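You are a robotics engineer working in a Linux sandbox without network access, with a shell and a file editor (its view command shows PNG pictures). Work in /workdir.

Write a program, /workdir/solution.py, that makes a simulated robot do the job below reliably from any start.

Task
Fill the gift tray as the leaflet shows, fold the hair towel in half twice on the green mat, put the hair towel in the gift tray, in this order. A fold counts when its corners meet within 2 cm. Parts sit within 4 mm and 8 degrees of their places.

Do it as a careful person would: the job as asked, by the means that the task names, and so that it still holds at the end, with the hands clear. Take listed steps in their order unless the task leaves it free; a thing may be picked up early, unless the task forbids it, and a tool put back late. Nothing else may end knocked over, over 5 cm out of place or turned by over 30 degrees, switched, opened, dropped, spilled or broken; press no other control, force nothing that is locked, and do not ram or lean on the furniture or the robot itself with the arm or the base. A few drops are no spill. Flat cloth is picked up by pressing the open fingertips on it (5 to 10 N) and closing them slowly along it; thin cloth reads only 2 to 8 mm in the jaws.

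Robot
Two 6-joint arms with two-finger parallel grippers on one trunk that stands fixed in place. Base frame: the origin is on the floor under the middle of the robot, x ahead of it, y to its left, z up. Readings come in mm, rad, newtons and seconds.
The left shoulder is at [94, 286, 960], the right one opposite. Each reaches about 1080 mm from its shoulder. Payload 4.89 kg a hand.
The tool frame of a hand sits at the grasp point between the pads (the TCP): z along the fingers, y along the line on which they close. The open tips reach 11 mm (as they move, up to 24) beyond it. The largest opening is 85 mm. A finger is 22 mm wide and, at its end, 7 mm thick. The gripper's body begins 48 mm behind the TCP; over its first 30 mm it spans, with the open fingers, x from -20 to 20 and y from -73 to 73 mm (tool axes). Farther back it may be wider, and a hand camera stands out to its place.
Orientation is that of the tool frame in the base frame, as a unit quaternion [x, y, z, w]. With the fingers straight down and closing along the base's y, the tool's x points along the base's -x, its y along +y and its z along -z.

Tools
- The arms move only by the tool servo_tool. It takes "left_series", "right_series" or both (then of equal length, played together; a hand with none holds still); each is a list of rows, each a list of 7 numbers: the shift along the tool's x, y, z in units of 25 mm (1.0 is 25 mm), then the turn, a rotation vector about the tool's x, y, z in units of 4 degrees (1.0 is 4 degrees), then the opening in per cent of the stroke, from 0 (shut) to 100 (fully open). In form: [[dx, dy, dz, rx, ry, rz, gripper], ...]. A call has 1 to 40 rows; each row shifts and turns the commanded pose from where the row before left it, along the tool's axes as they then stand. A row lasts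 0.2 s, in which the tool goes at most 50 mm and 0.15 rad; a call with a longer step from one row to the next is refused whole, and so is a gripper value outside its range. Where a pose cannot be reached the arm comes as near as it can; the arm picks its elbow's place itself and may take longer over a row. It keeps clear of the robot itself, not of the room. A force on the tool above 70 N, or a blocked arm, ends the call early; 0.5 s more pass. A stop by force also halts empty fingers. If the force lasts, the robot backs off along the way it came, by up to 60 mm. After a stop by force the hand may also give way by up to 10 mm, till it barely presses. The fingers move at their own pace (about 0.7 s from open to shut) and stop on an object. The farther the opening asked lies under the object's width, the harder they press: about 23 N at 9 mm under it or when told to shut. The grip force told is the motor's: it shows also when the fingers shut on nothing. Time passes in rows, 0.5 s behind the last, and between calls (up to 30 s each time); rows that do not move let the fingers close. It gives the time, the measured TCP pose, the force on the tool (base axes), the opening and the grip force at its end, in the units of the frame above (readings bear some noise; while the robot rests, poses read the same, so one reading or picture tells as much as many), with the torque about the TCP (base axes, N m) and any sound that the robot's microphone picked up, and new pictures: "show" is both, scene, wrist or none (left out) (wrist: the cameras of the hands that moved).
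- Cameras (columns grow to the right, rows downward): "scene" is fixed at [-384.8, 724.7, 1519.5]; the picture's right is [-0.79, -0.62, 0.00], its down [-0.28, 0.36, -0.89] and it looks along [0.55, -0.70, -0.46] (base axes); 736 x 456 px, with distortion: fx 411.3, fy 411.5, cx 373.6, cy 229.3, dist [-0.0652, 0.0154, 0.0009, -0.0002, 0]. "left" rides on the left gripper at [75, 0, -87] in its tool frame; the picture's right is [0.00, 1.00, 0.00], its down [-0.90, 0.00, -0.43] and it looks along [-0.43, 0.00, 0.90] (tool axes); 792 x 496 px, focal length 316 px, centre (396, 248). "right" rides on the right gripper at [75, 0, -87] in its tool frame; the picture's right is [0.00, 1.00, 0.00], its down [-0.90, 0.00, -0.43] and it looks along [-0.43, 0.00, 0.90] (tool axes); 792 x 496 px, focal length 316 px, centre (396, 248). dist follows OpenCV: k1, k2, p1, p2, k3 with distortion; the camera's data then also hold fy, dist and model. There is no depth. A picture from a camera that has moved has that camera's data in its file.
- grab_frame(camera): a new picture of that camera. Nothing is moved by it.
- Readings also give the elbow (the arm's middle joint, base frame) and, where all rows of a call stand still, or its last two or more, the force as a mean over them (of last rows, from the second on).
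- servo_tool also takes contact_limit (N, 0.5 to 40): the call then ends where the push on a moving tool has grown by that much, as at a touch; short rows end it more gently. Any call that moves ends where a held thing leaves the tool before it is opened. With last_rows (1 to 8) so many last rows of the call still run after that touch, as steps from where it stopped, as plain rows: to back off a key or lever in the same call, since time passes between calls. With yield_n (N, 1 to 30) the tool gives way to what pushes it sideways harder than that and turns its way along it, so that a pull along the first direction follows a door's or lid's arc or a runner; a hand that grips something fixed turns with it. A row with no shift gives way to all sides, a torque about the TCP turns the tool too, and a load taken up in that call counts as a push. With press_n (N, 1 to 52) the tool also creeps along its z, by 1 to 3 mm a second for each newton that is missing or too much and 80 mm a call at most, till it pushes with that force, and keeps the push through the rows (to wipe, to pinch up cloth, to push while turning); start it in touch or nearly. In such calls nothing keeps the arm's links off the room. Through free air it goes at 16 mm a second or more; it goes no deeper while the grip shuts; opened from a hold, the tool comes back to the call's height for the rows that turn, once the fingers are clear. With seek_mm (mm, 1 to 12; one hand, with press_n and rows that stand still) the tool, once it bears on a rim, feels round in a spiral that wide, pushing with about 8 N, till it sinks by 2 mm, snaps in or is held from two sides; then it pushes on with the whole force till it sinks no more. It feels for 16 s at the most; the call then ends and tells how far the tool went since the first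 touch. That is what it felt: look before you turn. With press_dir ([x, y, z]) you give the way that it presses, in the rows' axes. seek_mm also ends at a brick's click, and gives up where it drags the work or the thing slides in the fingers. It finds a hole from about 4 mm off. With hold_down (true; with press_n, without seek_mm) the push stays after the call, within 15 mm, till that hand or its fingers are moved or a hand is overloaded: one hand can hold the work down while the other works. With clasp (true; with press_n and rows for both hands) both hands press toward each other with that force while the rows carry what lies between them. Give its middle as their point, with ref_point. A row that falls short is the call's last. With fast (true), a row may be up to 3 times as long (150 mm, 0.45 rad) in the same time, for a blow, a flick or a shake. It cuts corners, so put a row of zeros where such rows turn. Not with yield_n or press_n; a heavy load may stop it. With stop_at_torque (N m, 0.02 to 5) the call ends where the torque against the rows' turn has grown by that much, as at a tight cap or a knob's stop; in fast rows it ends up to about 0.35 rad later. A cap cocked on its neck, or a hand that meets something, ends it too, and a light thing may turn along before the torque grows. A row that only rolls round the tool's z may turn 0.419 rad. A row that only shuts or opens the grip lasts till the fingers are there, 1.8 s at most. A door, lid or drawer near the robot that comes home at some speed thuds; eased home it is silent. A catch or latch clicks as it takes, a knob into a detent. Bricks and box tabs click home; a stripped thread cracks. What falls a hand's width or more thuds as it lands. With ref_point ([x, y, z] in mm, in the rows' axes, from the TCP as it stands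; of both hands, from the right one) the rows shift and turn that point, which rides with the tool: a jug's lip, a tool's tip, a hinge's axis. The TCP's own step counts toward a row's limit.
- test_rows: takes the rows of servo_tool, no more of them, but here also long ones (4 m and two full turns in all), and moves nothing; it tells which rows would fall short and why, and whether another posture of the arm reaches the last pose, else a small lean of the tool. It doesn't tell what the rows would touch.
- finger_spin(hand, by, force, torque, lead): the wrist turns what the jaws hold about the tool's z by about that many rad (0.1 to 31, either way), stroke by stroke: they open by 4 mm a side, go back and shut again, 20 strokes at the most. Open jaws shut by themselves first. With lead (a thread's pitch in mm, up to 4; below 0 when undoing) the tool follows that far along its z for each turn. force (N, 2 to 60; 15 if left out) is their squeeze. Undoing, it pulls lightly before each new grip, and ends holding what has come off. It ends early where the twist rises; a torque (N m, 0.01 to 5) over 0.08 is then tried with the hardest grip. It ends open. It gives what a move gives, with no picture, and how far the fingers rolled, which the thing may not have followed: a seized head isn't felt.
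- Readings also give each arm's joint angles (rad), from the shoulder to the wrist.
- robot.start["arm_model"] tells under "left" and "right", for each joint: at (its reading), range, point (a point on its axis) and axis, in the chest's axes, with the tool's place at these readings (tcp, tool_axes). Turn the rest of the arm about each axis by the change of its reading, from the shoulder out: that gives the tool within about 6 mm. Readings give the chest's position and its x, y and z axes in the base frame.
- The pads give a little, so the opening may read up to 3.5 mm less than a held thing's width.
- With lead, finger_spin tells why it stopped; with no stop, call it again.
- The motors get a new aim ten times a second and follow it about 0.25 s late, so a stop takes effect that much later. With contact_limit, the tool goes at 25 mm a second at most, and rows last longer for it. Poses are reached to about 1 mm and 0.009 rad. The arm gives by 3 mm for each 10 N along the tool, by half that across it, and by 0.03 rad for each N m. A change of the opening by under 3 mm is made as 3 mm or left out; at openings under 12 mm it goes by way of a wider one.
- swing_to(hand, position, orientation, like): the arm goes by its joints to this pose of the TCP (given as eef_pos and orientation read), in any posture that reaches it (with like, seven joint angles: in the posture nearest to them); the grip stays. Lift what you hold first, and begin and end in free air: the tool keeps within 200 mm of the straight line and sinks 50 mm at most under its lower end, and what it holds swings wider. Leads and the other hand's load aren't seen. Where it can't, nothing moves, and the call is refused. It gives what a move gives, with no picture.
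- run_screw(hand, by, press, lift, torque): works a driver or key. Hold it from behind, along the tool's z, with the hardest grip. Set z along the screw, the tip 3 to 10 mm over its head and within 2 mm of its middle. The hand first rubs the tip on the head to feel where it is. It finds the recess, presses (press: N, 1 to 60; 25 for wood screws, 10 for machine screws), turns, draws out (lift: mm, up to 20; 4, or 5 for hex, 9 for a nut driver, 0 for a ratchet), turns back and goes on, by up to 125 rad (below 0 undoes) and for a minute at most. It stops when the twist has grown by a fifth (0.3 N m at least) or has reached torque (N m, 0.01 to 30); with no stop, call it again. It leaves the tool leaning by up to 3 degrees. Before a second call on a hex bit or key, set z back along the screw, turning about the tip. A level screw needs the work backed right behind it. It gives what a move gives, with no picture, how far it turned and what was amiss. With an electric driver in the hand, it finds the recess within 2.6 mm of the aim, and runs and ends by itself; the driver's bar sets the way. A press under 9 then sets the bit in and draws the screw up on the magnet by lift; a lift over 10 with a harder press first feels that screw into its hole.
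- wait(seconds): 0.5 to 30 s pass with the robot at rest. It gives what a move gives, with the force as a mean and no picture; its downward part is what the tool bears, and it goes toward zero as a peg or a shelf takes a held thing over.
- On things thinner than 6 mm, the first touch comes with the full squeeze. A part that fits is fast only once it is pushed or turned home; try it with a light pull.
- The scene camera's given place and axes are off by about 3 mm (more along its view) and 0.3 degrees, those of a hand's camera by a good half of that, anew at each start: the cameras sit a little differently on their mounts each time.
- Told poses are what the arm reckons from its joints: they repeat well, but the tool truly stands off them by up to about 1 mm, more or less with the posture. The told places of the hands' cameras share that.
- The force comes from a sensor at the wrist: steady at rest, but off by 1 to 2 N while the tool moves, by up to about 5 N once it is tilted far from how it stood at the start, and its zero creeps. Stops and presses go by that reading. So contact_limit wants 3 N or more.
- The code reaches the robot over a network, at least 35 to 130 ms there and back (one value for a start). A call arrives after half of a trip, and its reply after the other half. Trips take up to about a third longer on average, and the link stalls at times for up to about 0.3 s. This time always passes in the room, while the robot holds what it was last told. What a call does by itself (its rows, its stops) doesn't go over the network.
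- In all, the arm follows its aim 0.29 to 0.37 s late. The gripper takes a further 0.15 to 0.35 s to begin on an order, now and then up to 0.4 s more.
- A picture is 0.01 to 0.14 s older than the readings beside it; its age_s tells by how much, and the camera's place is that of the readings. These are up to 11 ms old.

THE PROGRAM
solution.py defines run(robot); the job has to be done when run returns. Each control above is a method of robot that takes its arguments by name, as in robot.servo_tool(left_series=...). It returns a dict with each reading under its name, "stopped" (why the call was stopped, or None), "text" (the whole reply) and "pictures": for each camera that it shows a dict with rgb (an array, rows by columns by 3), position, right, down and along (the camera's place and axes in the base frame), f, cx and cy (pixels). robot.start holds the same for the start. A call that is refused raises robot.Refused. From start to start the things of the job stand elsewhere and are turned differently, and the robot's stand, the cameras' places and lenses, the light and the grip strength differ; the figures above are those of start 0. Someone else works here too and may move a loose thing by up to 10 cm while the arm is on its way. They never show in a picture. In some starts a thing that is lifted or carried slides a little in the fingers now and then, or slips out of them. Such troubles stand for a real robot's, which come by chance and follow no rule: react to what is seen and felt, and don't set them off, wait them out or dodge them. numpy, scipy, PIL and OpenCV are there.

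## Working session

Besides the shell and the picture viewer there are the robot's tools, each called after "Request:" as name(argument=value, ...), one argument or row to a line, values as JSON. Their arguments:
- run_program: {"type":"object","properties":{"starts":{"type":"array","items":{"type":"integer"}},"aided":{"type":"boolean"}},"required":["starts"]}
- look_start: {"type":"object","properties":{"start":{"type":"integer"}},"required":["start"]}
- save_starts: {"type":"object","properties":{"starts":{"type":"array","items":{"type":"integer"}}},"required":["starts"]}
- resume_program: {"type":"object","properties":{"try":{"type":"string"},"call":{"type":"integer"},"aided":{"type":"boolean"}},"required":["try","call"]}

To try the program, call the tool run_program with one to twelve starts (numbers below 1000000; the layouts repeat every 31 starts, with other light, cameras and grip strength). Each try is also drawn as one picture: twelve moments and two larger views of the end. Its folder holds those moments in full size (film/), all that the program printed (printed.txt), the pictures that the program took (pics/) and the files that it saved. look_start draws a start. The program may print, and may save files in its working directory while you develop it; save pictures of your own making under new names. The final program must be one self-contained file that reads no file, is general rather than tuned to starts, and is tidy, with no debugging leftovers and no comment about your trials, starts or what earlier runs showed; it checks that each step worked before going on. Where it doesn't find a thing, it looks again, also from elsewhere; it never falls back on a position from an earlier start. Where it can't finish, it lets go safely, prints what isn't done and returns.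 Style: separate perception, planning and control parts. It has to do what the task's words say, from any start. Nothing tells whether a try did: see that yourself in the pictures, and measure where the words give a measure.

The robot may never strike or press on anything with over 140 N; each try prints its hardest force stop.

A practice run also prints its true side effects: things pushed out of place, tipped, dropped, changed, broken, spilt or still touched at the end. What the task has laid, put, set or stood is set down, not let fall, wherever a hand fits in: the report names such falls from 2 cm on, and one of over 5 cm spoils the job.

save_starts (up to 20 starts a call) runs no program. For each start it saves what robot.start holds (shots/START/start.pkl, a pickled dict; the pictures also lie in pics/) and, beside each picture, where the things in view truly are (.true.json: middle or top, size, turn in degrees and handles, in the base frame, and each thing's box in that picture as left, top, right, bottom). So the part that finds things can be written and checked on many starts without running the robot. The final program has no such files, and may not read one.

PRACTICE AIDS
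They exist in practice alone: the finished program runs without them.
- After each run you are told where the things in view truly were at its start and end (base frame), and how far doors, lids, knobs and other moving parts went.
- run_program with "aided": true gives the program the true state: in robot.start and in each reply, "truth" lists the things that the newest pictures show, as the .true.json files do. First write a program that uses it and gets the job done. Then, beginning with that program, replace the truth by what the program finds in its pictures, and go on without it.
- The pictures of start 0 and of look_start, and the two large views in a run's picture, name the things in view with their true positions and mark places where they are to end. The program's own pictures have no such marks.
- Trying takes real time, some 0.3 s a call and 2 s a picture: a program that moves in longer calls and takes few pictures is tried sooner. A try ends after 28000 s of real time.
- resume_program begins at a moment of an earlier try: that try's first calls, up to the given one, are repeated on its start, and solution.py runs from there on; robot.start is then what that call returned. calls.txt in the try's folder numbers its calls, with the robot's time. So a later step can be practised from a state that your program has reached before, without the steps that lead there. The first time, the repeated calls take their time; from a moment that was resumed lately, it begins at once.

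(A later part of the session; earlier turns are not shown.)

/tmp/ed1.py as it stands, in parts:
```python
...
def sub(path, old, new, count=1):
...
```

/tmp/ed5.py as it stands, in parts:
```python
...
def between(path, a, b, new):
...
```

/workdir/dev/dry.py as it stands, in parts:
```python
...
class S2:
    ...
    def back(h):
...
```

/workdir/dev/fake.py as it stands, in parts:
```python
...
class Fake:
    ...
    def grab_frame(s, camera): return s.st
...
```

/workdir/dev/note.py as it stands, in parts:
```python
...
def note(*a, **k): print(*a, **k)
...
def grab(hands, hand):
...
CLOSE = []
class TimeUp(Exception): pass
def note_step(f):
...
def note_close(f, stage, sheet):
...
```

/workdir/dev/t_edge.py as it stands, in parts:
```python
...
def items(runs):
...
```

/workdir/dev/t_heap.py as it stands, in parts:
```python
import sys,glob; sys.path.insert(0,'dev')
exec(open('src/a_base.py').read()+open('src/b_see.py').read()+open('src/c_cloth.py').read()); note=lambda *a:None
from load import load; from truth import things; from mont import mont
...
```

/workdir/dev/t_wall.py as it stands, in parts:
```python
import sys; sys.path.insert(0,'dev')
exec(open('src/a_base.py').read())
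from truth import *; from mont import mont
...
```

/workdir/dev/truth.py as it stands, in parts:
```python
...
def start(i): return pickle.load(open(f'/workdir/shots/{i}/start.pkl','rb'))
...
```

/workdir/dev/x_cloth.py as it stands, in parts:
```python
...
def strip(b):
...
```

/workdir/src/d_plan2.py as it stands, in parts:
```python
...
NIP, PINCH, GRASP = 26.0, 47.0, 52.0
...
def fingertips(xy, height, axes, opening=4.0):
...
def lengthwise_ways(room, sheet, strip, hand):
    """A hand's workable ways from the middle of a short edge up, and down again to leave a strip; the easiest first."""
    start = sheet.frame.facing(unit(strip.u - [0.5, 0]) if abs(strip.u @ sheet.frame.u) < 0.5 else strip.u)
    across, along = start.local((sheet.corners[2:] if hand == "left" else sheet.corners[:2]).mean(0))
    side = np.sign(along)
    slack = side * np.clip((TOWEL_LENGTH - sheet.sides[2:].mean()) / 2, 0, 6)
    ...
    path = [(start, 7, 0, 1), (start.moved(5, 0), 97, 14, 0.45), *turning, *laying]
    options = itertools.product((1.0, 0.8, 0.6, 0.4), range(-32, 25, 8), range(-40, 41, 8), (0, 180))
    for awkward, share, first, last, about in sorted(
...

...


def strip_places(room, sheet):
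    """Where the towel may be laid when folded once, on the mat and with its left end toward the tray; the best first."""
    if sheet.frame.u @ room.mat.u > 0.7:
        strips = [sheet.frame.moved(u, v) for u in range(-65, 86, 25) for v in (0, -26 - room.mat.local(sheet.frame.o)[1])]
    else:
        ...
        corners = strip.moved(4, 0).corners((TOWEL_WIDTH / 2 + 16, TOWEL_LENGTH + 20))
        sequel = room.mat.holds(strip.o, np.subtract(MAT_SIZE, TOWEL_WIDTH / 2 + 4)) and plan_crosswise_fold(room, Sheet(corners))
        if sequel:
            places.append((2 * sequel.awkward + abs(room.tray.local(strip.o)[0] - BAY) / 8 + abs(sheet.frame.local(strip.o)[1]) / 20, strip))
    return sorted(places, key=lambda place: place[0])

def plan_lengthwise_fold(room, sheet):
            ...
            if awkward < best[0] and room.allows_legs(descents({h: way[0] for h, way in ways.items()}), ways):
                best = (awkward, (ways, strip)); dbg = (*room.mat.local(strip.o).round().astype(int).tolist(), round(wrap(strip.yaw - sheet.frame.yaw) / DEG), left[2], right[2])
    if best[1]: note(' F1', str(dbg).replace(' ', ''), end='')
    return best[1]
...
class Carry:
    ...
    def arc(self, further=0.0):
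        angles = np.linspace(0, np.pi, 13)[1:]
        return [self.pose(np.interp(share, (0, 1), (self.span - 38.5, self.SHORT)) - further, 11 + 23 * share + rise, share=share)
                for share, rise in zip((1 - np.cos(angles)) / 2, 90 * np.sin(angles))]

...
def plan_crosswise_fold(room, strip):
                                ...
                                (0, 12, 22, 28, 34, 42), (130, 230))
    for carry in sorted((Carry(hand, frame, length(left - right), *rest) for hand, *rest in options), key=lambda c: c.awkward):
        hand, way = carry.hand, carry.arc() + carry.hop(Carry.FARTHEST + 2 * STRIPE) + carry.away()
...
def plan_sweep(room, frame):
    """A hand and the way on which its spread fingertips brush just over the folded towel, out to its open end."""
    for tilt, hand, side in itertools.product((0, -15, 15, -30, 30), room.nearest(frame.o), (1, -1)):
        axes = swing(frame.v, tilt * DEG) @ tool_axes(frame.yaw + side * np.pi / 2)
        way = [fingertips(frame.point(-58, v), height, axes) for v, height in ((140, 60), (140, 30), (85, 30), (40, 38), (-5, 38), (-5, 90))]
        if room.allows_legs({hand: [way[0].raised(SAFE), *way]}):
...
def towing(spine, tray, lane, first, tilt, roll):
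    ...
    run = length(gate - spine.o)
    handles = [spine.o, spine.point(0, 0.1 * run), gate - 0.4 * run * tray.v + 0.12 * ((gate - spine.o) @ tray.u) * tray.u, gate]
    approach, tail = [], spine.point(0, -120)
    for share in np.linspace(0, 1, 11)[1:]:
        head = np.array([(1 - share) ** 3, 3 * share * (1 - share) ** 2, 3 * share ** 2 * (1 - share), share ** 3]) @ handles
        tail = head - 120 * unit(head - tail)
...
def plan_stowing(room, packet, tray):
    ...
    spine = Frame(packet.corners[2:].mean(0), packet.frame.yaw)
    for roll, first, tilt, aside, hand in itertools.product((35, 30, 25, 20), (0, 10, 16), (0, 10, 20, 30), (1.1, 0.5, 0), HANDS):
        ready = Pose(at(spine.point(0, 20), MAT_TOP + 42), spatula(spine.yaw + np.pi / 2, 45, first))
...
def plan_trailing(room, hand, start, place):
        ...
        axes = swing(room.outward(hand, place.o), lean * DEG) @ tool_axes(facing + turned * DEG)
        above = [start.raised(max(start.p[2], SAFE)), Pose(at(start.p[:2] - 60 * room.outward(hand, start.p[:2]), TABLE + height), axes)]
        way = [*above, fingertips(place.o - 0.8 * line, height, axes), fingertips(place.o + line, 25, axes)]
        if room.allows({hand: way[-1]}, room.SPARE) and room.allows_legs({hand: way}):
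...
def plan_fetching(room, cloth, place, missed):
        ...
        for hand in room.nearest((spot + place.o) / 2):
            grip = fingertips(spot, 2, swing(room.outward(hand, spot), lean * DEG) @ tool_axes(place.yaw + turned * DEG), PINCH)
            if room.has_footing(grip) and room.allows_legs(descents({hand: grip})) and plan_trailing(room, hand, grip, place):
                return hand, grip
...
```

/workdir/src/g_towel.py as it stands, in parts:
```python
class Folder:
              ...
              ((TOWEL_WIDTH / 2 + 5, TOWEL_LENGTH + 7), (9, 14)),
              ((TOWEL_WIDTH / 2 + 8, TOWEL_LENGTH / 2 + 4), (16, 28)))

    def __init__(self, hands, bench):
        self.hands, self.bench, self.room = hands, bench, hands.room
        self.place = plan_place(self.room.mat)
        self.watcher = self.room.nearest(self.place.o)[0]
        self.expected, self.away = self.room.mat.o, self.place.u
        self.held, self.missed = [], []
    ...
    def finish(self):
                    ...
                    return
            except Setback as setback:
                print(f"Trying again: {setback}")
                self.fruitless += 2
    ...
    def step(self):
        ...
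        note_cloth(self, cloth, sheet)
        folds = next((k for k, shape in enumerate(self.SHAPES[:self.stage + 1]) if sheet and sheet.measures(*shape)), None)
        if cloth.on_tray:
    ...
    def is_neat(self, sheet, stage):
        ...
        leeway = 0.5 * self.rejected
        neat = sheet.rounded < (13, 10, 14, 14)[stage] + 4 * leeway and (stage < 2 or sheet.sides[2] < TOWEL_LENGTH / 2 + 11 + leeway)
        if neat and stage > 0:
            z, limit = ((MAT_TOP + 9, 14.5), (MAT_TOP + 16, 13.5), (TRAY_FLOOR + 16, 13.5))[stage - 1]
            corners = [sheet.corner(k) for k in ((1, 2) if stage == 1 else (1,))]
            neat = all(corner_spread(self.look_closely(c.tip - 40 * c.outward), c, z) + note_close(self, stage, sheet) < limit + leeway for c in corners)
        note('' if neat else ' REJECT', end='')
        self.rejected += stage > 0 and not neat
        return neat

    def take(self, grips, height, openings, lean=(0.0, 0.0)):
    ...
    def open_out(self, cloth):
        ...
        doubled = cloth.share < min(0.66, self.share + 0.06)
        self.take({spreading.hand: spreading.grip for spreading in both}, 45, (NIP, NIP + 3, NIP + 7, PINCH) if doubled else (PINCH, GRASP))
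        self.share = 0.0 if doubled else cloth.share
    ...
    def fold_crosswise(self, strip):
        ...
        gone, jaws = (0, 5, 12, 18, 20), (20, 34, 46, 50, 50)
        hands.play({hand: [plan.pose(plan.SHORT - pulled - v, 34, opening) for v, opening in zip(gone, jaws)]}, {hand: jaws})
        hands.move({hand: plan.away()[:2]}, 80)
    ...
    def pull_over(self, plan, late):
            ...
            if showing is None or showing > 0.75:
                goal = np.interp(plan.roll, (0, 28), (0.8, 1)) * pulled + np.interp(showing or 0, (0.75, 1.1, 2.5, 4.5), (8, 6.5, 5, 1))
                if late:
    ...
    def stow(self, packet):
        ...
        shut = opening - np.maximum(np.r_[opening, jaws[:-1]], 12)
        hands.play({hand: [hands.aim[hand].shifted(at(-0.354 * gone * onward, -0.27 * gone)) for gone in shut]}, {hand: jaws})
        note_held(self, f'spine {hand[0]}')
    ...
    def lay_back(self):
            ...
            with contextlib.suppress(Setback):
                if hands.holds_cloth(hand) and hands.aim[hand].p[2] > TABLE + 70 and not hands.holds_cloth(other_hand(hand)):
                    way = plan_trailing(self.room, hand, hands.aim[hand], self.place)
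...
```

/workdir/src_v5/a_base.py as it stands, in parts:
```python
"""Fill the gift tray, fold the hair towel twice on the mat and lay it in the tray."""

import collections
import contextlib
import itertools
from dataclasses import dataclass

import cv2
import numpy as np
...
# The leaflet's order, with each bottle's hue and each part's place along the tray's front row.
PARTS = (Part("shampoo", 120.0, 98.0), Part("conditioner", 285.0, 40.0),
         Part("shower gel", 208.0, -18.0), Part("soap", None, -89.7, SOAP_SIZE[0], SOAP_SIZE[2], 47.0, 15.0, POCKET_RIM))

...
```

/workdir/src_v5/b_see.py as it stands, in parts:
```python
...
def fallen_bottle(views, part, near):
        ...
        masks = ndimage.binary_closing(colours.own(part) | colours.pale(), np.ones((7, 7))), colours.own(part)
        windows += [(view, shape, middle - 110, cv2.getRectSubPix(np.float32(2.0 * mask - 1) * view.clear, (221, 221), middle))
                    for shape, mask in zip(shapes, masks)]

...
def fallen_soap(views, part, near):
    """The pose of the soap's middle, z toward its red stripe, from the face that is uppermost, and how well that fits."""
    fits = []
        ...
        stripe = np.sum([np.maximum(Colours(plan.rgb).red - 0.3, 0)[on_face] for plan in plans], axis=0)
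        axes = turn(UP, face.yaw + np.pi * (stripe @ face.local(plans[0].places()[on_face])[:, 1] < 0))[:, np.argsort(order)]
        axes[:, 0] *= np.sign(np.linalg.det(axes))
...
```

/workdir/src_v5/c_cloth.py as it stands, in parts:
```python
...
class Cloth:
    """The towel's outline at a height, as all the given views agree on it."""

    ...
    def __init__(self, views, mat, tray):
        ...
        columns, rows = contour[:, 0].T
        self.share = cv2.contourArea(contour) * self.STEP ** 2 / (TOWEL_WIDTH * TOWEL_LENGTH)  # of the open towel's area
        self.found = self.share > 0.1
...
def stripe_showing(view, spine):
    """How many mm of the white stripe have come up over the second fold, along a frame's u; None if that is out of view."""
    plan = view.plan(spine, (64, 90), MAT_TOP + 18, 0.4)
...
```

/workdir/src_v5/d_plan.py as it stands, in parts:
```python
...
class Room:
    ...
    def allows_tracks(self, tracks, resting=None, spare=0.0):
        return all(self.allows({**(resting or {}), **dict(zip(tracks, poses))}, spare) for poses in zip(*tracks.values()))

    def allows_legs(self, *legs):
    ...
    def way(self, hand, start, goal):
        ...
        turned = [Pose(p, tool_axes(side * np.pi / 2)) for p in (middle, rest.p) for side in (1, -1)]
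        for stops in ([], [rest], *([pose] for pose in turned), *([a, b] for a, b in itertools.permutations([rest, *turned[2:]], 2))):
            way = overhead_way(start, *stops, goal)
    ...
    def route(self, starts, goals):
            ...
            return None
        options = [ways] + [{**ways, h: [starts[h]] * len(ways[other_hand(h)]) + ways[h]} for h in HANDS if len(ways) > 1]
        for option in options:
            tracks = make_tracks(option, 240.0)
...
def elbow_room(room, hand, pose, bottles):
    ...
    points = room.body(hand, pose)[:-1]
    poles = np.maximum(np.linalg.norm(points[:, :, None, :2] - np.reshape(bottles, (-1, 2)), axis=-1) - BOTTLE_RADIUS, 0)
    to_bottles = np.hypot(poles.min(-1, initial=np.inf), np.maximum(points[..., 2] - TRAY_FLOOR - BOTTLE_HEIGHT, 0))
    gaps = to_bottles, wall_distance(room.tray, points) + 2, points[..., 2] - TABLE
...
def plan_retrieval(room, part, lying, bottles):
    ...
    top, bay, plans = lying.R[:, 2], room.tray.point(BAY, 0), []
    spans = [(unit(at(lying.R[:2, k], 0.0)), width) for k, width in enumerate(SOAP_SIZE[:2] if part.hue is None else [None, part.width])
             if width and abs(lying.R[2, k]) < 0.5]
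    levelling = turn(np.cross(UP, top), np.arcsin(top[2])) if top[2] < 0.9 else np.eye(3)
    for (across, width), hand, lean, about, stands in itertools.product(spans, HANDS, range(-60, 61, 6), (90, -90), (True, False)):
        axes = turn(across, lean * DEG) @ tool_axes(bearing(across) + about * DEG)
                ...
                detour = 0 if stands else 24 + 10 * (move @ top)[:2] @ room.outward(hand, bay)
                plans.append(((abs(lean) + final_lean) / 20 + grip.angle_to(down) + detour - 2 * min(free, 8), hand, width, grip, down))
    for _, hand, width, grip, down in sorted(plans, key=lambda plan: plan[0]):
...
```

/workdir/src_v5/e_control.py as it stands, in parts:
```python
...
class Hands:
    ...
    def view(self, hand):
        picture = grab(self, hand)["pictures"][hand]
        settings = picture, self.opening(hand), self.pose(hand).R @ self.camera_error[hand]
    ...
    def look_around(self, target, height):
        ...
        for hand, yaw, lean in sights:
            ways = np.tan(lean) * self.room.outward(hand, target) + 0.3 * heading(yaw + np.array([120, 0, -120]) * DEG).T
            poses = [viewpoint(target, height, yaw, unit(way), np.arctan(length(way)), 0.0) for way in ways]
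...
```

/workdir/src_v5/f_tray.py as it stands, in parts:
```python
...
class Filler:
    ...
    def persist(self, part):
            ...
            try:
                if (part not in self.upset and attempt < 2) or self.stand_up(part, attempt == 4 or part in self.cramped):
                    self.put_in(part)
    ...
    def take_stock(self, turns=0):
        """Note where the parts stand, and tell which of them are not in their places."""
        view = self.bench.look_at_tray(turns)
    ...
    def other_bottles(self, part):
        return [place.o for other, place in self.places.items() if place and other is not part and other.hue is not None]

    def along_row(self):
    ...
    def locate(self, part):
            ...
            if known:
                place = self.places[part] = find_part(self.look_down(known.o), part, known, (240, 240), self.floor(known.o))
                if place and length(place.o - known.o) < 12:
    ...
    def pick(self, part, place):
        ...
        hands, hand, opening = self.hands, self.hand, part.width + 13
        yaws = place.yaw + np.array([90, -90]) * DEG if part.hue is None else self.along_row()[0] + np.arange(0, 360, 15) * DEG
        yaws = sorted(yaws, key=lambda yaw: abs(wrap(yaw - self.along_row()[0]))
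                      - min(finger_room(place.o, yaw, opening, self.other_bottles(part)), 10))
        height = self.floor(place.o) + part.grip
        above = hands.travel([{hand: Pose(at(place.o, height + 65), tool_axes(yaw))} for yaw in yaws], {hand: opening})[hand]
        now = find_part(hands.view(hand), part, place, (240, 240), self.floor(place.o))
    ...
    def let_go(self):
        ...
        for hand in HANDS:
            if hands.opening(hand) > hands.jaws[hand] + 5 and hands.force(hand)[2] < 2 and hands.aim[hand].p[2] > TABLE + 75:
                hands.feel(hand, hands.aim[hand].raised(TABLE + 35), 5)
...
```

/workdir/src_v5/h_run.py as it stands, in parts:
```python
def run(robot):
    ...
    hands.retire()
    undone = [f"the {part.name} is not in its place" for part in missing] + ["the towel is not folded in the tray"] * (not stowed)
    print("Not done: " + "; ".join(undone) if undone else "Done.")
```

```bash
cd /workdir; cat > /tmp/ed10.py <<'E'
exec(open('/tmp/ed5.py').read().split("P='src/b_see")[0])
P='src/a_base.py'
sub(P,'''"""Fill the gift tray, fold the hair towel twice on the mat and lay it in the tray."""''',
'''"""Fill the gift tray, fold the hair towel twice on the mat and lay it in the tray.

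The hand cameras find the mat, the tray and the parts. Each part is gripped from above, lowered into its place by
touch and looked at there. The towel is then spread out, folded along its length, folded across and towed over the
tray's wall into the bay. It is looked at after each step, and opened out again where a fold is not true.

The file has five parts: geometry, perception, planning, control and the job itself.
"""''')
sub(P,'''PARTS = (Part("shampoo", 120.0, 98.0), Part("conditioner", 285.0, 40.0),
         Part("shower gel", 208.0, -18.0), Part("soap", None, -89.7, SOAP_SIZE[0], SOAP_SIZE[2], 47.0, 15.0, POCKET_RIM))''',
'''PARTS = (Part("shampoo", hue=120.0, seat=98.0),
         Part("conditioner", hue=285.0, seat=40.0),
         Part("shower gel", hue=208.0, seat=-18.0),
         Part("soap", hue=None, seat=-89.7, width=SOAP_SIZE[0], height=SOAP_SIZE[2], grip=47.0, slide=15.0,
              rim=POCKET_RIM))''')
P='src/b_see.py'
sub(P,'''        windows += [(view, shape, middle - 110, cv2.getRectSubPix(np.float32(2.0 * mask - 1) * view.clear, (221, 221), middle))
                    for shape, mask in zip(shapes, masks)]''',
'''        for shape, mask in zip(shapes, masks):
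            window = cv2.getRectSubPix(np.float32(2.0 * mask - 1) * view.clear, (221, 221), middle)
            windows.append((view, shape, middle - 110, window))''')
sub(P,'''"""The pose of the soap's middle, z toward its red stripe, from the face that is uppermost, and how well that fits."""''',
'''"""The pose of the soap's middle, z toward its red stripe, from its uppermost face, and how well that fits."""''')
sub(P,'''        axes = turn(UP, face.yaw + np.pi * (stripe @ face.local(plans[0].places()[on_face])[:, 1] < 0))[:, np.argsort(order)]''',
'''        reverse = stripe @ face.local(plans[0].places()[on_face])[:, 1] < 0
        axes = turn(UP, face.yaw + np.pi * reverse)[:, np.argsort(order)]''')
P='src/c_cloth.py'
sub(P,'''    """The towel's outline at a height, as all the given views agree on it."""''','''    """The towel's outline, as all the given views agree on it, and the `share` of the open towel's area within it."""''')
sub(P,'''  # of the open towel's area''','')
sub(P,'''"""How many mm of the white stripe have come up over the second fold, along a frame's u; None if that is out of view."""''',
'''"""How many mm of the white stripe have come up over the fold along a frame's u; None if that is out of view."""''')
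P='src/d_plan.py'
sub(P,'''        return all(self.allows({**(resting or {}), **dict(zip(tracks, poses))}, spare) for poses in zip(*tracks.values()))''',
'''        return all(self.allows({**(resting or {}), **dict(zip(tracks, poses))}, spare)
                   for poses in zip(*tracks.values()))''')
sub(P,'''        for stops in ([], [rest], *([pose] for pose in turned), *([a, b] for a, b in itertools.permutations([rest, *turned[2:]], 2))):''',
'''        for stops in ([], [rest], *([pose] for pose in turned), *itertools.permutations([rest, *turned[2:]], 2)):''')
sub(P,'''        options = [ways] + [{**ways, h: [starts[h]] * len(ways[other_hand(h)]) + ways[h]} for h in HANDS if len(ways) > 1]
        for option in options:''','''        by_turns = [{**ways, h: [starts[h]] * len(ways[other_hand(h)]) + ways[h]} for h in HANDS if len(ways) > 1]
        for option in (ways, *by_turns):''')
sub(P,'''    poles = np.maximum(np.linalg.norm(points[:, :, None, :2] - np.reshape(bottles, (-1, 2)), axis=-1) - BOTTLE_RADIUS, 0)
    to_bottles = np.hypot(poles.min(-1, initial=np.inf), np.maximum(points[..., 2] - TRAY_FLOOR - BOTTLE_HEIGHT, 0))''',
'''    beside = np.linalg.norm(points[:, :, None, :2] - np.reshape(bottles, (-1, 2)), axis=-1).min(-1, initial=np.inf)
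    above = points[..., 2] - TRAY_FLOOR - BOTTLE_HEIGHT
    to_bottles = np.hypot(np.maximum(beside - BOTTLE_RADIUS, 0), np.maximum(above, 0))''')
sub(P,'''    spans = [(unit(at(lying.R[:2, k], 0.0)), width) for k, width in enumerate(SOAP_SIZE[:2] if part.hue is None else [None, part.width])
             if width and abs(lying.R[2, k]) < 0.5]''',
'''    widths = enumerate(SOAP_SIZE[:2]) if part.hue is None else [(1, part.width)]
    spans = [(unit(at(lying.R[:2, k], 0.0)), width) for k, width in widths if abs(lying.R[2, k]) < 0.5]''')
sub(P,'''    for (across, width), hand, lean, about, stands in itertools.product(spans, HANDS, range(-60, 61, 6), (90, -90), (True, False)):''',
'''    options = itertools.product(spans, HANDS, range(-60, 61, 6), (90, -90), (True, False))
    for (across, width), hand, lean, about, stands in options:''')
sub(P,'''                plans.append(((abs(lean) + final_lean) / 20 + grip.angle_to(down) + detour - 2 * min(free, 8), hand, width, grip, down))''',
'''                awkward = (abs(lean) + final_lean) / 20 + grip.angle_to(down) + detour - 2 * min(free, 8)
                plans.append((awkward, hand, width, grip, down))''')
P='src/d_plan2.py'
between(P,'''    options = itertools.product((1.0, 0.8, 0.6, 0.4), range(-32''','''def strip_places''','''
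    def awkward(share, first, last, about):
        """For a share of the full roll, the tilts at the start and at the end, and the camera's side."""
        return 60 * (1 - share) + abs(first - 5) + abs(last - first) / 4 + abs(last - 5) / 2 + about / 60

    def pose(stage, share, first, last, about):
        frame, height, roll, skew = stage
        yaw = frame.yaw + (skew * 17 - side * 90) * DEG
        tilt = np.interp(roll, (14, 25 if turning else 38), (first, last)) * DEG
        axes = swing(frame.u, share * roll * DEG) @ swing(heading(yaw), tilt) @ tool_axes(yaw + about * DEG)
        return fingertips(frame.point(across + 5.5 - 6 * share, along - 28 * side + slack * (roll > 0)), height, axes)

    options = itertools.product((1.0, 0.8, 0.6, 0.4), range(-32, 25, 8), range(-40, 41, 8), (0, 180))
    for option in sorted(options, key=lambda option: (awkward(*option), option)):
        if all(room.allows({hand: pose(path[k], *option)}, room.SPARE) for k in (0, -1, -5)):
            way = [pose(stage, *option) for stage in path]
            legs = descents({hand: way[0]}), {hand: way + [drawn_back(way[-1], 45, 84)]}
            if room.has_footing(way[0]) and room.allows_legs(*legs):
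                yield awkward(*option), way


''')
sub(P,'''    """A hand's workable ways from the middle of a short edge up, and down again to leave a strip; the easiest first."""''',
'''    """A hand's workable ways from the middle of a short edge up, and down again to leave a strip; the easiest first.

    The pinch is made askew. That shifts one half along the other by half of what the second fold takes back.
    """''')
sub(P,'''"""Where the towel may be laid when folded once, on the mat and with its left end toward the tray; the best first."""''',
'''"""Where on the mat the towel may be laid when folded once, its left end toward the tray; the best first."""''')
sub(P,'''        strips = [sheet.frame.moved(u, v) for u in range(-65, 86, 25) for v in (0, -26 - room.mat.local(sheet.frame.o)[1])]''',
'''        aside = -26 - room.mat.local(sheet.frame.o)[1]
        strips = [sheet.frame.moved(u, v) for u in range(-65, 86, 25) for v in (0, aside)]''')
sub(P,'''        sequel = room.mat.holds(strip.o, np.subtract(MAT_SIZE, TOWEL_WIDTH / 2 + 4)) and plan_crosswise_fold(room, Sheet(corners))
        if sequel:
            places.append((2 * sequel.awkward + abs(room.tray.local(strip.o)[0] - BAY) / 8 + abs(sheet.frame.local(strip.o)[1]) / 20, strip))''',
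'''        on_mat = room.mat.holds(strip.o, np.subtract(MAT_SIZE, TOWEL_WIDTH / 2 + 4))
        sequel = on_mat and plan_crosswise_fold(room, Sheet(corners))
        if sequel:
            off_lane, shift = room.tray.local(strip.o)[0] - BAY, sheet.frame.local(strip.o)[1]
            places.append((2 * sequel.awkward + abs(off_lane) / 8 + abs(shift) / 20, strip))''')
sub(P,'''; dbg = (*room.mat.local(strip.o).round().astype(int).tolist(), round(wrap(strip.yaw - sheet.frame.yaw) / DEG), left[2], right[2])''','')
sub(P,'''    if best[1]: note(' F1', str(dbg).replace(' ', ''), end='')''','''    note(' F1', best[1] and room.mat.local(best[1][1].o).round(), round(best[0], 1), end='')''')
sub(P,'''        return [self.pose(np.interp(share, (0, 1), (self.span - 38.5, self.SHORT)) - further, 11 + 23 * share + rise, share=share)
                for share, rise in zip((1 - np.cos(angles)) / 2, 90 * np.sin(angles))]''',
'''        shares = (1 - np.cos(angles)) / 2
        places = np.interp(shares, (0, 1), (self.span - 38.5, self.SHORT)) - further
        heights = 11 + 23 * shares + 90 * np.sin(angles)
        return [self.pose(v, height, share=share) for v, height, share in zip(places, heights, shares)]''')
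sub(P,'''    for carry in sorted((Carry(hand, frame, length(left - right), *rest) for hand, *rest in options), key=lambda c: c.awkward):''',
'''    carries = [Carry(hand, frame, length(left - right), *leans) for hand, *leans in options]
    for carry in sorted(carries, key=lambda carry: carry.awkward):''')
sub(P,'''    for tilt, hand, side in itertools.product((0, -15, 15, -30, 30), room.nearest(frame.o), (1, -1)):''',
'''    profile = (140, 60), (140, 30), (85, 30), (40, 38), (-5, 38), (-5, 90)
    for tilt, hand, side in itertools.product((0, -15, 15, -30, 30), room.nearest(frame.o), (1, -1)):''')
sub(P,'''for v, height in ((140, 60), (140, 30), (85, 30), (40, 38), (-5, 38), (-5, 90))]''','''for v, height in profile]''')
sub(P,'''    handles = [spine.o, spine.point(0, 0.1 * run), gate - 0.4 * run * tray.v + 0.12 * ((gate - spine.o) @ tray.u) * tray.u, gate]''',
'''    lead_in = gate - 0.4 * run * tray.v + 0.12 * ((gate - spine.o) @ tray.u) * tray.u
    handles = [spine.o, spine.point(0, 0.1 * run), lead_in, gate]''')
sub(P,'''        head = np.array([(1 - share) ** 3, 3 * share * (1 - share) ** 2, 3 * share ** 2 * (1 - share), share ** 3]) @ handles''',
'''        head = ([1, 3, 3, 1] * share ** np.arange(4) * (1 - share) ** np.arange(3, -1, -1)) @ handles''')
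sub(P,'''    for roll, first, tilt, aside, hand in itertools.product((35, 30, 25, 20), (0, 10, 16), (0, 10, 20, 30), (1.1, 0.5, 0), HANDS):''',
'''    options = itertools.product((35, 30, 25, 20), (0, 10, 16), (0, 10, 20, 30), (1.1, 0.5, 0), HANDS)
    for roll, first, tilt, aside, hand in options:''')
sub(P,'''        above = [start.raised(max(start.p[2], SAFE)), Pose(at(start.p[:2] - 60 * room.outward(hand, start.p[:2]), TABLE + height), axes)]
        way = [*above, fingertips''','''        high = Pose(at(start.p[:2] - 60 * room.outward(hand, start.p[:2]), TABLE + height), axes)
        way = [start.raised(max(start.p[2], SAFE)), high,
               fingertips''')
sub(P,'''            grip = fingertips(spot, 2, swing(room.outward(hand, spot), lean * DEG) @ tool_axes(place.yaw + turned * DEG), PINCH)
            if room.has_footing(grip) and room.allows_legs(descents({hand: grip})) and plan_trailing(room, hand, grip, place):''',
'''            axes = swing(room.outward(hand, spot), lean * DEG) @ tool_axes(place.yaw + turned * DEG)
            grip = fingertips(spot, 2, axes, PINCH)
            if (room.has_footing(grip) and room.allows_legs(descents({hand: grip}))
                    and plan_trailing(room, hand, grip, place)):''')
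P='src/e_control.py'
sub(P,'''            ways = np.tan(lean) * self.room.outward(hand, target) + 0.3 * heading(yaw + np.array([120, 0, -120]) * DEG).T''',
'''            sides = heading(yaw + np.array([120, 0, -120]) * DEG).T
            ways = np.tan(lean) * self.room.outward(hand, target) + 0.3 * sides''')
P='src/f_tray.py'
sub(P,'''                if (part not in self.upset and attempt < 2) or self.stand_up(part, attempt == 4 or part in self.cramped):''',
'''                standing = part not in self.upset and attempt < 2
                if standing or self.stand_up(part, anyway=attempt == 4 or part in self.cramped):''')
sub(P,'''        return [place.o for other, place in self.places.items() if place and other is not part and other.hue is not None]''',
'''        return [place.o for other, place in self.places.items()
                if place and other is not part and other.hue is not None]''')
sub(P,'''                place = self.places[part] = find_part(self.look_down(known.o), part, known, (240, 240), self.floor(known.o))''',
'''                view = self.look_down(known.o)
                place = self.places[part] = find_part(view, part, known, (240, 240), self.floor(known.o))''')
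sub(P,'''        yaws = place.yaw + np.array([90, -90]) * DEG if part.hue is None else self.along_row()[0] + np.arange(0, 360, 15) * DEG
        yaws = sorted(yaws, key=lambda yaw: abs(wrap(yaw - self.along_row()[0]))
                      - min(finger_room(place.o, yaw, opening, self.other_bottles(part)), 10))''',
'''        row, others = self.along_row()[0], self.other_bottles(part)
        yaws = place.yaw + np.array([90, -90]) * DEG if part.hue is None else row + np.arange(0, 360, 15) * DEG
        yaws = sorted(yaws, key=lambda yaw: abs(wrap(yaw - row)) - min(finger_room(place.o, yaw, opening, others), 10))''')
sub(P,'''        above = hands.travel([{hand: Pose(at(place.o, height + 65), tool_axes(yaw))} for yaw in yaws], {hand: opening})[hand]''',
'''        choices = [{hand: Pose(at(place.o, height + 65), tool_axes(yaw))} for yaw in yaws]
        above = hands.travel(choices, {hand: opening})[hand]''')
sub(P,'''            if hands.opening(hand) > hands.jaws[hand] + 5 and hands.force(hand)[2] < 2 and hands.aim[hand].p[2] > TABLE + 75:''',
'''            holding = hands.opening(hand) > hands.jaws[hand] + 5
            if holding and hands.force(hand)[2] < 2 and hands.aim[hand].p[2] > TABLE + 75:''')
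P='src/g_towel.py'
sub(P,'''        folds = next((k for k, shape in enumerate(self.SHAPES[:self.stage + 1]) if sheet and sheet.measures(*shape)), None)''',
'''        shapes = self.SHAPES[:self.stage + 1] if sheet else []
        folds = next((k for k, shape in enumerate(shapes) if sheet.measures(*shape)), None)''')
between(P,'''        neat = sheet.rounded < (13''','''        note('' if neat''','''        neat = sheet.rounded < (13, 10, 14, 14)[stage] + 4 * leeway
        neat &= stage < 2 or sheet.sides[2] < TOWEL_LENGTH / 2 + 11 + leeway
        if neat and stage > 0:
            name, open_corners, z, limit = self.CHECKS[stage]
            corners = map(sheet.corner, open_corners)
            gap = max(corner_spread(self.look_closely(c.tip - 40 * c.outward), c, z) + note_close(self, stage, sheet) for c in corners)
            print(f"{name}: the towel's edges are {gap:.0f} mm apart at its corners.")
            neat = gap < limit + leeway
''')
sub(P,'''(16, 28)))
''','''(16, 28)))
    # At each stage: the corners to look at, the top layer's height, and the widest gap between edges that will do.
    # The gap is well under 2 cm, as the corners themselves lie farther apart than the edges that show from above.
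    CHECKS = {1: ("Folded once", (1, 2), MAT_TOP + 9, 14.5),
              2: ("Folded twice", (1,), MAT_TOP + 16, 13.5),
              3: ("In the tray", (1,), TRAY_FLOOR + 16, 13.5)}
''')
sub(P,'''        self.take({spreading.hand: spreading.grip for spreading in both}, 45, (NIP, NIP + 3, NIP + 7, PINCH) if doubled else (PINCH, GRASP))''',
'''        openings = (NIP, NIP + 3, NIP + 7, PINCH) if doubled else (PINCH, GRASP)
        self.take({spreading.hand: spreading.grip for spreading in both}, 45, openings)''')
sub(P,'''        hands.play({hand: [plan.pose(plan.SHORT - pulled - v, 34, opening) for v, opening in zip(gone, jaws)]}, {hand: jaws})''',
'''        releasing = [plan.pose(plan.SHORT - pulled - v, 34, opening) for v, opening in zip(gone, jaws)]
        hands.play({hand: releasing}, {hand: jaws})''')
sub(P,'''                goal = np.interp(plan.roll, (0, 28), (0.8, 1)) * pulled + np.interp(showing or 0, (0.75, 1.1, 2.5, 4.5), (8, 6.5, 5, 1))''',
'''                to_go = np.interp(showing or 0, (0.75, 1.1, 2.5, 4.5), (8, 6.5, 5, 1))
                goal = np.interp(plan.roll, (0, 28), (0.8, 1)) * pulled + to_go''')
sub(P,'''        hands.play({hand: [hands.aim[hand].shifted(at(-0.354 * gone * onward, -0.27 * gone)) for gone in shut]}, {hand: jaws})''',
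'''        lower_finger_still = [hands.aim[hand].shifted(at(-0.354 * gone * onward, -0.27 * gone)) for gone in shut]
        hands.play({hand: lower_finger_still}, {hand: jaws})''')
sub(P,'''                if hands.holds_cloth(hand) and hands.aim[hand].p[2] > TABLE + 70 and not hands.holds_cloth(other_hand(hand)):''',
'''                alone = hands.holds_cloth(hand) and not hands.holds_cloth(other_hand(hand))
                if alone and hands.aim[hand].p[2] > TABLE + 70:''')
P='src/h_run.py'
sub(P,'''    undone = [f"the {part.name} is not in its place" for part in missing] + ["the towel is not folded in the tray"] * (not stowed)
''','''    undone = [f"the {part.name} is not in its place" for part in missing]
    if not stowed:
        undone.append("the towel does not lie folded in the tray")
''')
sub(P,'''    except Setback as setback:
        print(f"Giving up: {setback}")''','''    except Exception as trouble:  # whatever it is, the hands have to let go and the job has to be reported
        print(f"Giving up: {trouble}")''')
E
python3 /tmp/ed10.py; sed -i 's/class TimeUp(Exception)/class TimeUp(BaseException)/' dev/note.py
cat > dev/final.py <<'E'
"""src/*.py without the debugging -> solution.py"""
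import glob,re,ast,sys
s=''.join(open(f).read() for f in sorted(glob.glob('/workdir/src/*.py')))
s=s.replace(' + note_close(self, stage, sheet)','').replace('grab(self, hand)','self.robot.grab_frame(camera=hand)')
s=''.join(l for l in s.splitlines(True) if not re.match(r'\s*(note\w*[(\[]|self\.dbg)',l))
assert not re.search(r'\bnote|dbg|truth',s.replace('"""Note where','')), re.findall(r'.*(?:\bnote|dbg|truth).*',s)
s=s.rstrip()+'\n'; ast.parse(s)
open(sys.argv[1] if sys.argv[1:] else '/workdir/solution.py','w').write(s)
print(len(s.splitlines()),'lines; long:',[k+1 for k,l in enumerate(s.splitlines()) if len(l)>120])
E
bash dev/b.sh dev/cfg.py dev/x2.py; python3 dev/dry.py 0 1 3 17 20 28 > /tmp/dry_after.txt 2>&1; cut -c1-270 /tmp/dry_after.txt; python3 dev/final.py /tmp/final.py
```

```text
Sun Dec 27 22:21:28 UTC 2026
0 [ 775. -155.] 0 [18.  0.] o-10,32/14,20 nip o+114,20/0,20 o-10,32/0,20 o+114,20/0,20 F1[28.-26.]43.9 f2 [r,0,0,0,0,130] pulled40 towl0,0,35,1.1 spine l fetch fetchl[-13,-180]0s fetch fetchr[0,190]0s 7s
1 [ 825. -205.] 0 [-32.   0.] o-126,44/0,20 nip o+126,20/0,20 o-10,44/0,20 o+126,20/0,20 F1[3.-26.]47.0 f2 [r,0,0,0,0,130] pulled40 towl10,20,35,0 spine l fetch fetchl[-79,-162]0s fetch fetchr[0,190]0s 9s
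3 [855. 175.] 90 [16. 62.] o+10,20/0,20 nip o-114,20/0,44 o-114,20/0,44 o+114,20/14,20 F1[97.31.]112.7 f2 [l,0,0,22,0,130] pulled44 towr16,0,35,0 spine r fetch fetchl[0,-190]0s fetch fetchl[-7,-188]0s 16s
17 [855.  75.] 90 [16. 62.] slide l [-146.   22.] 0 o+10,20/0,20 nip o-114,32/0,32 o-126,32/0,32 o+126,20/14,20 F1[81.31.]135.9 f2 [l,0,0,28,0,130] pulled46 towr0,0,35,1.1 spine r fetch fetchl[0,-190]0s fetch fetchl[0,-190]0s 19s
20 [ 799. -269.] 45 [32. -0.] o-126,44/14,44 nip o+10,20/26,20 o-10,20/0,44 o+10,20/26,20 F1[-8.-0.]58.1 f2 [r,0,0,12,0,130] pulled42 towl0,0,35,1.1 spine l fetch fetchr[0,-190]0s fetch fetchr[-6,194]0s 12s
28 [825.  95.] 0 [-32. -26.] o-10,20/14,32 nip o+10,20/14,20 o-10,20/0,32 o+10,20/14,20 F1[-97.-26.]66.2 f2 [l,0,0,12,0,130] pulled42 towl0,10,35,1.1 spine l fetch fetchl[-6,-187]0s fetch fetchr[-10,183]0s 11s
1996 lines; long: []
```

```bash
cd /workdir; timeout 300 python3 dev/t_ret.py 2>&1 | tail -8 | cut -c1-200; python3 dev/final.py; cat > dev/names.py <<'E'
import ast,builtins,sys,symtable,re
s=open('/workdir/solution.py').read(); t=symtable.symtable(s,'s','exec')
top={x.get_name() for x in t.get_symbols() if x.is_assigned() or x.is_imported() or x.is_namespace()}
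def walk(t):
    for x in t.get_symbols():
        if x.is_global() and x.is_referenced() and x.get_name() not in top and not hasattr(builtins,x.get_name()): print('undefined',x.get_name(),t.get_name())
        if t.get_type()=='function' and x.is_local() and not x.is_referenced() and x.get_name() not in('_','self','.0') and not any(c.lookup(x.get_name()).is_free() for c in t.get_children() if x.get_name() in c.get_identifiers()): print('unused',x.get_name(),t.get_name())
    for c in t.get_children(): walk(c)
walk(t)
for n in ast.walk(ast.parse(s)):
    if isinstance(n,(ast.FunctionDef,ast.ClassDef)) and len(re.findall(r'\b'+n.name+r'\b',s))<2: print('never called',n.name)
for n in top:
    if len(re.findall(r'\b'+n+r'\b',s))<2: print('unused global',n)
E
python3 dev/names.py
```

```text
 [l lean 12>6 free 32] [l lean 0>0 free 55] [l lean 30>60 free 19] [l lean 48>42 free 12] [l lean 30>60 free 13] [l lean 12>12 free 5]1 1
 [l lean 18>54 free 55] [l lean 0>0 free 55] [r lean 48>42 free 26] [l lean 30>60 free 21] [l lean 60>30 free 21] [l lean 12>12 free 5]3 2
 [l lean 18>54 free 55] [l lean 0>0 free 55] [l lean 30>60 free 19] [l lean 48>42 free 12] [l lean 30>60 free 13] [l lean 12>12 free 5]28 1
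1996 lines; long: []
unused p genexpr
unused ring find_bottle
unused labels patches
unused pose votes
unused part fallen_soap
unused near fallen_soap
unused on_mat __init__
unused free __init__
unused stations tips
unused outline inner_spots
unused tips inner_spots
unused view corner_spread
unused z corner_spread
unused patch corner_spread
unused start __init__
unused half way
unused place plan_opening
unused sense plan_opening
unused top lengthwise_ways
unused aside strip_places
unused frame plan_crosswise_fold
unused axes plan_sweep
unused rows set_jaws
unused rest set_jaws
unused target look
unused height look
unused yaws look
unused hands look
unused lead look
unused height look_around
unused lean pinch
unused height survey
unused tilt survey
unused part other_bottles
unused attempt look_at_seat
unused height set_down
unused height take
unused half ways
unused part ways
unused pulled fold_crosswise
unused end stow
```

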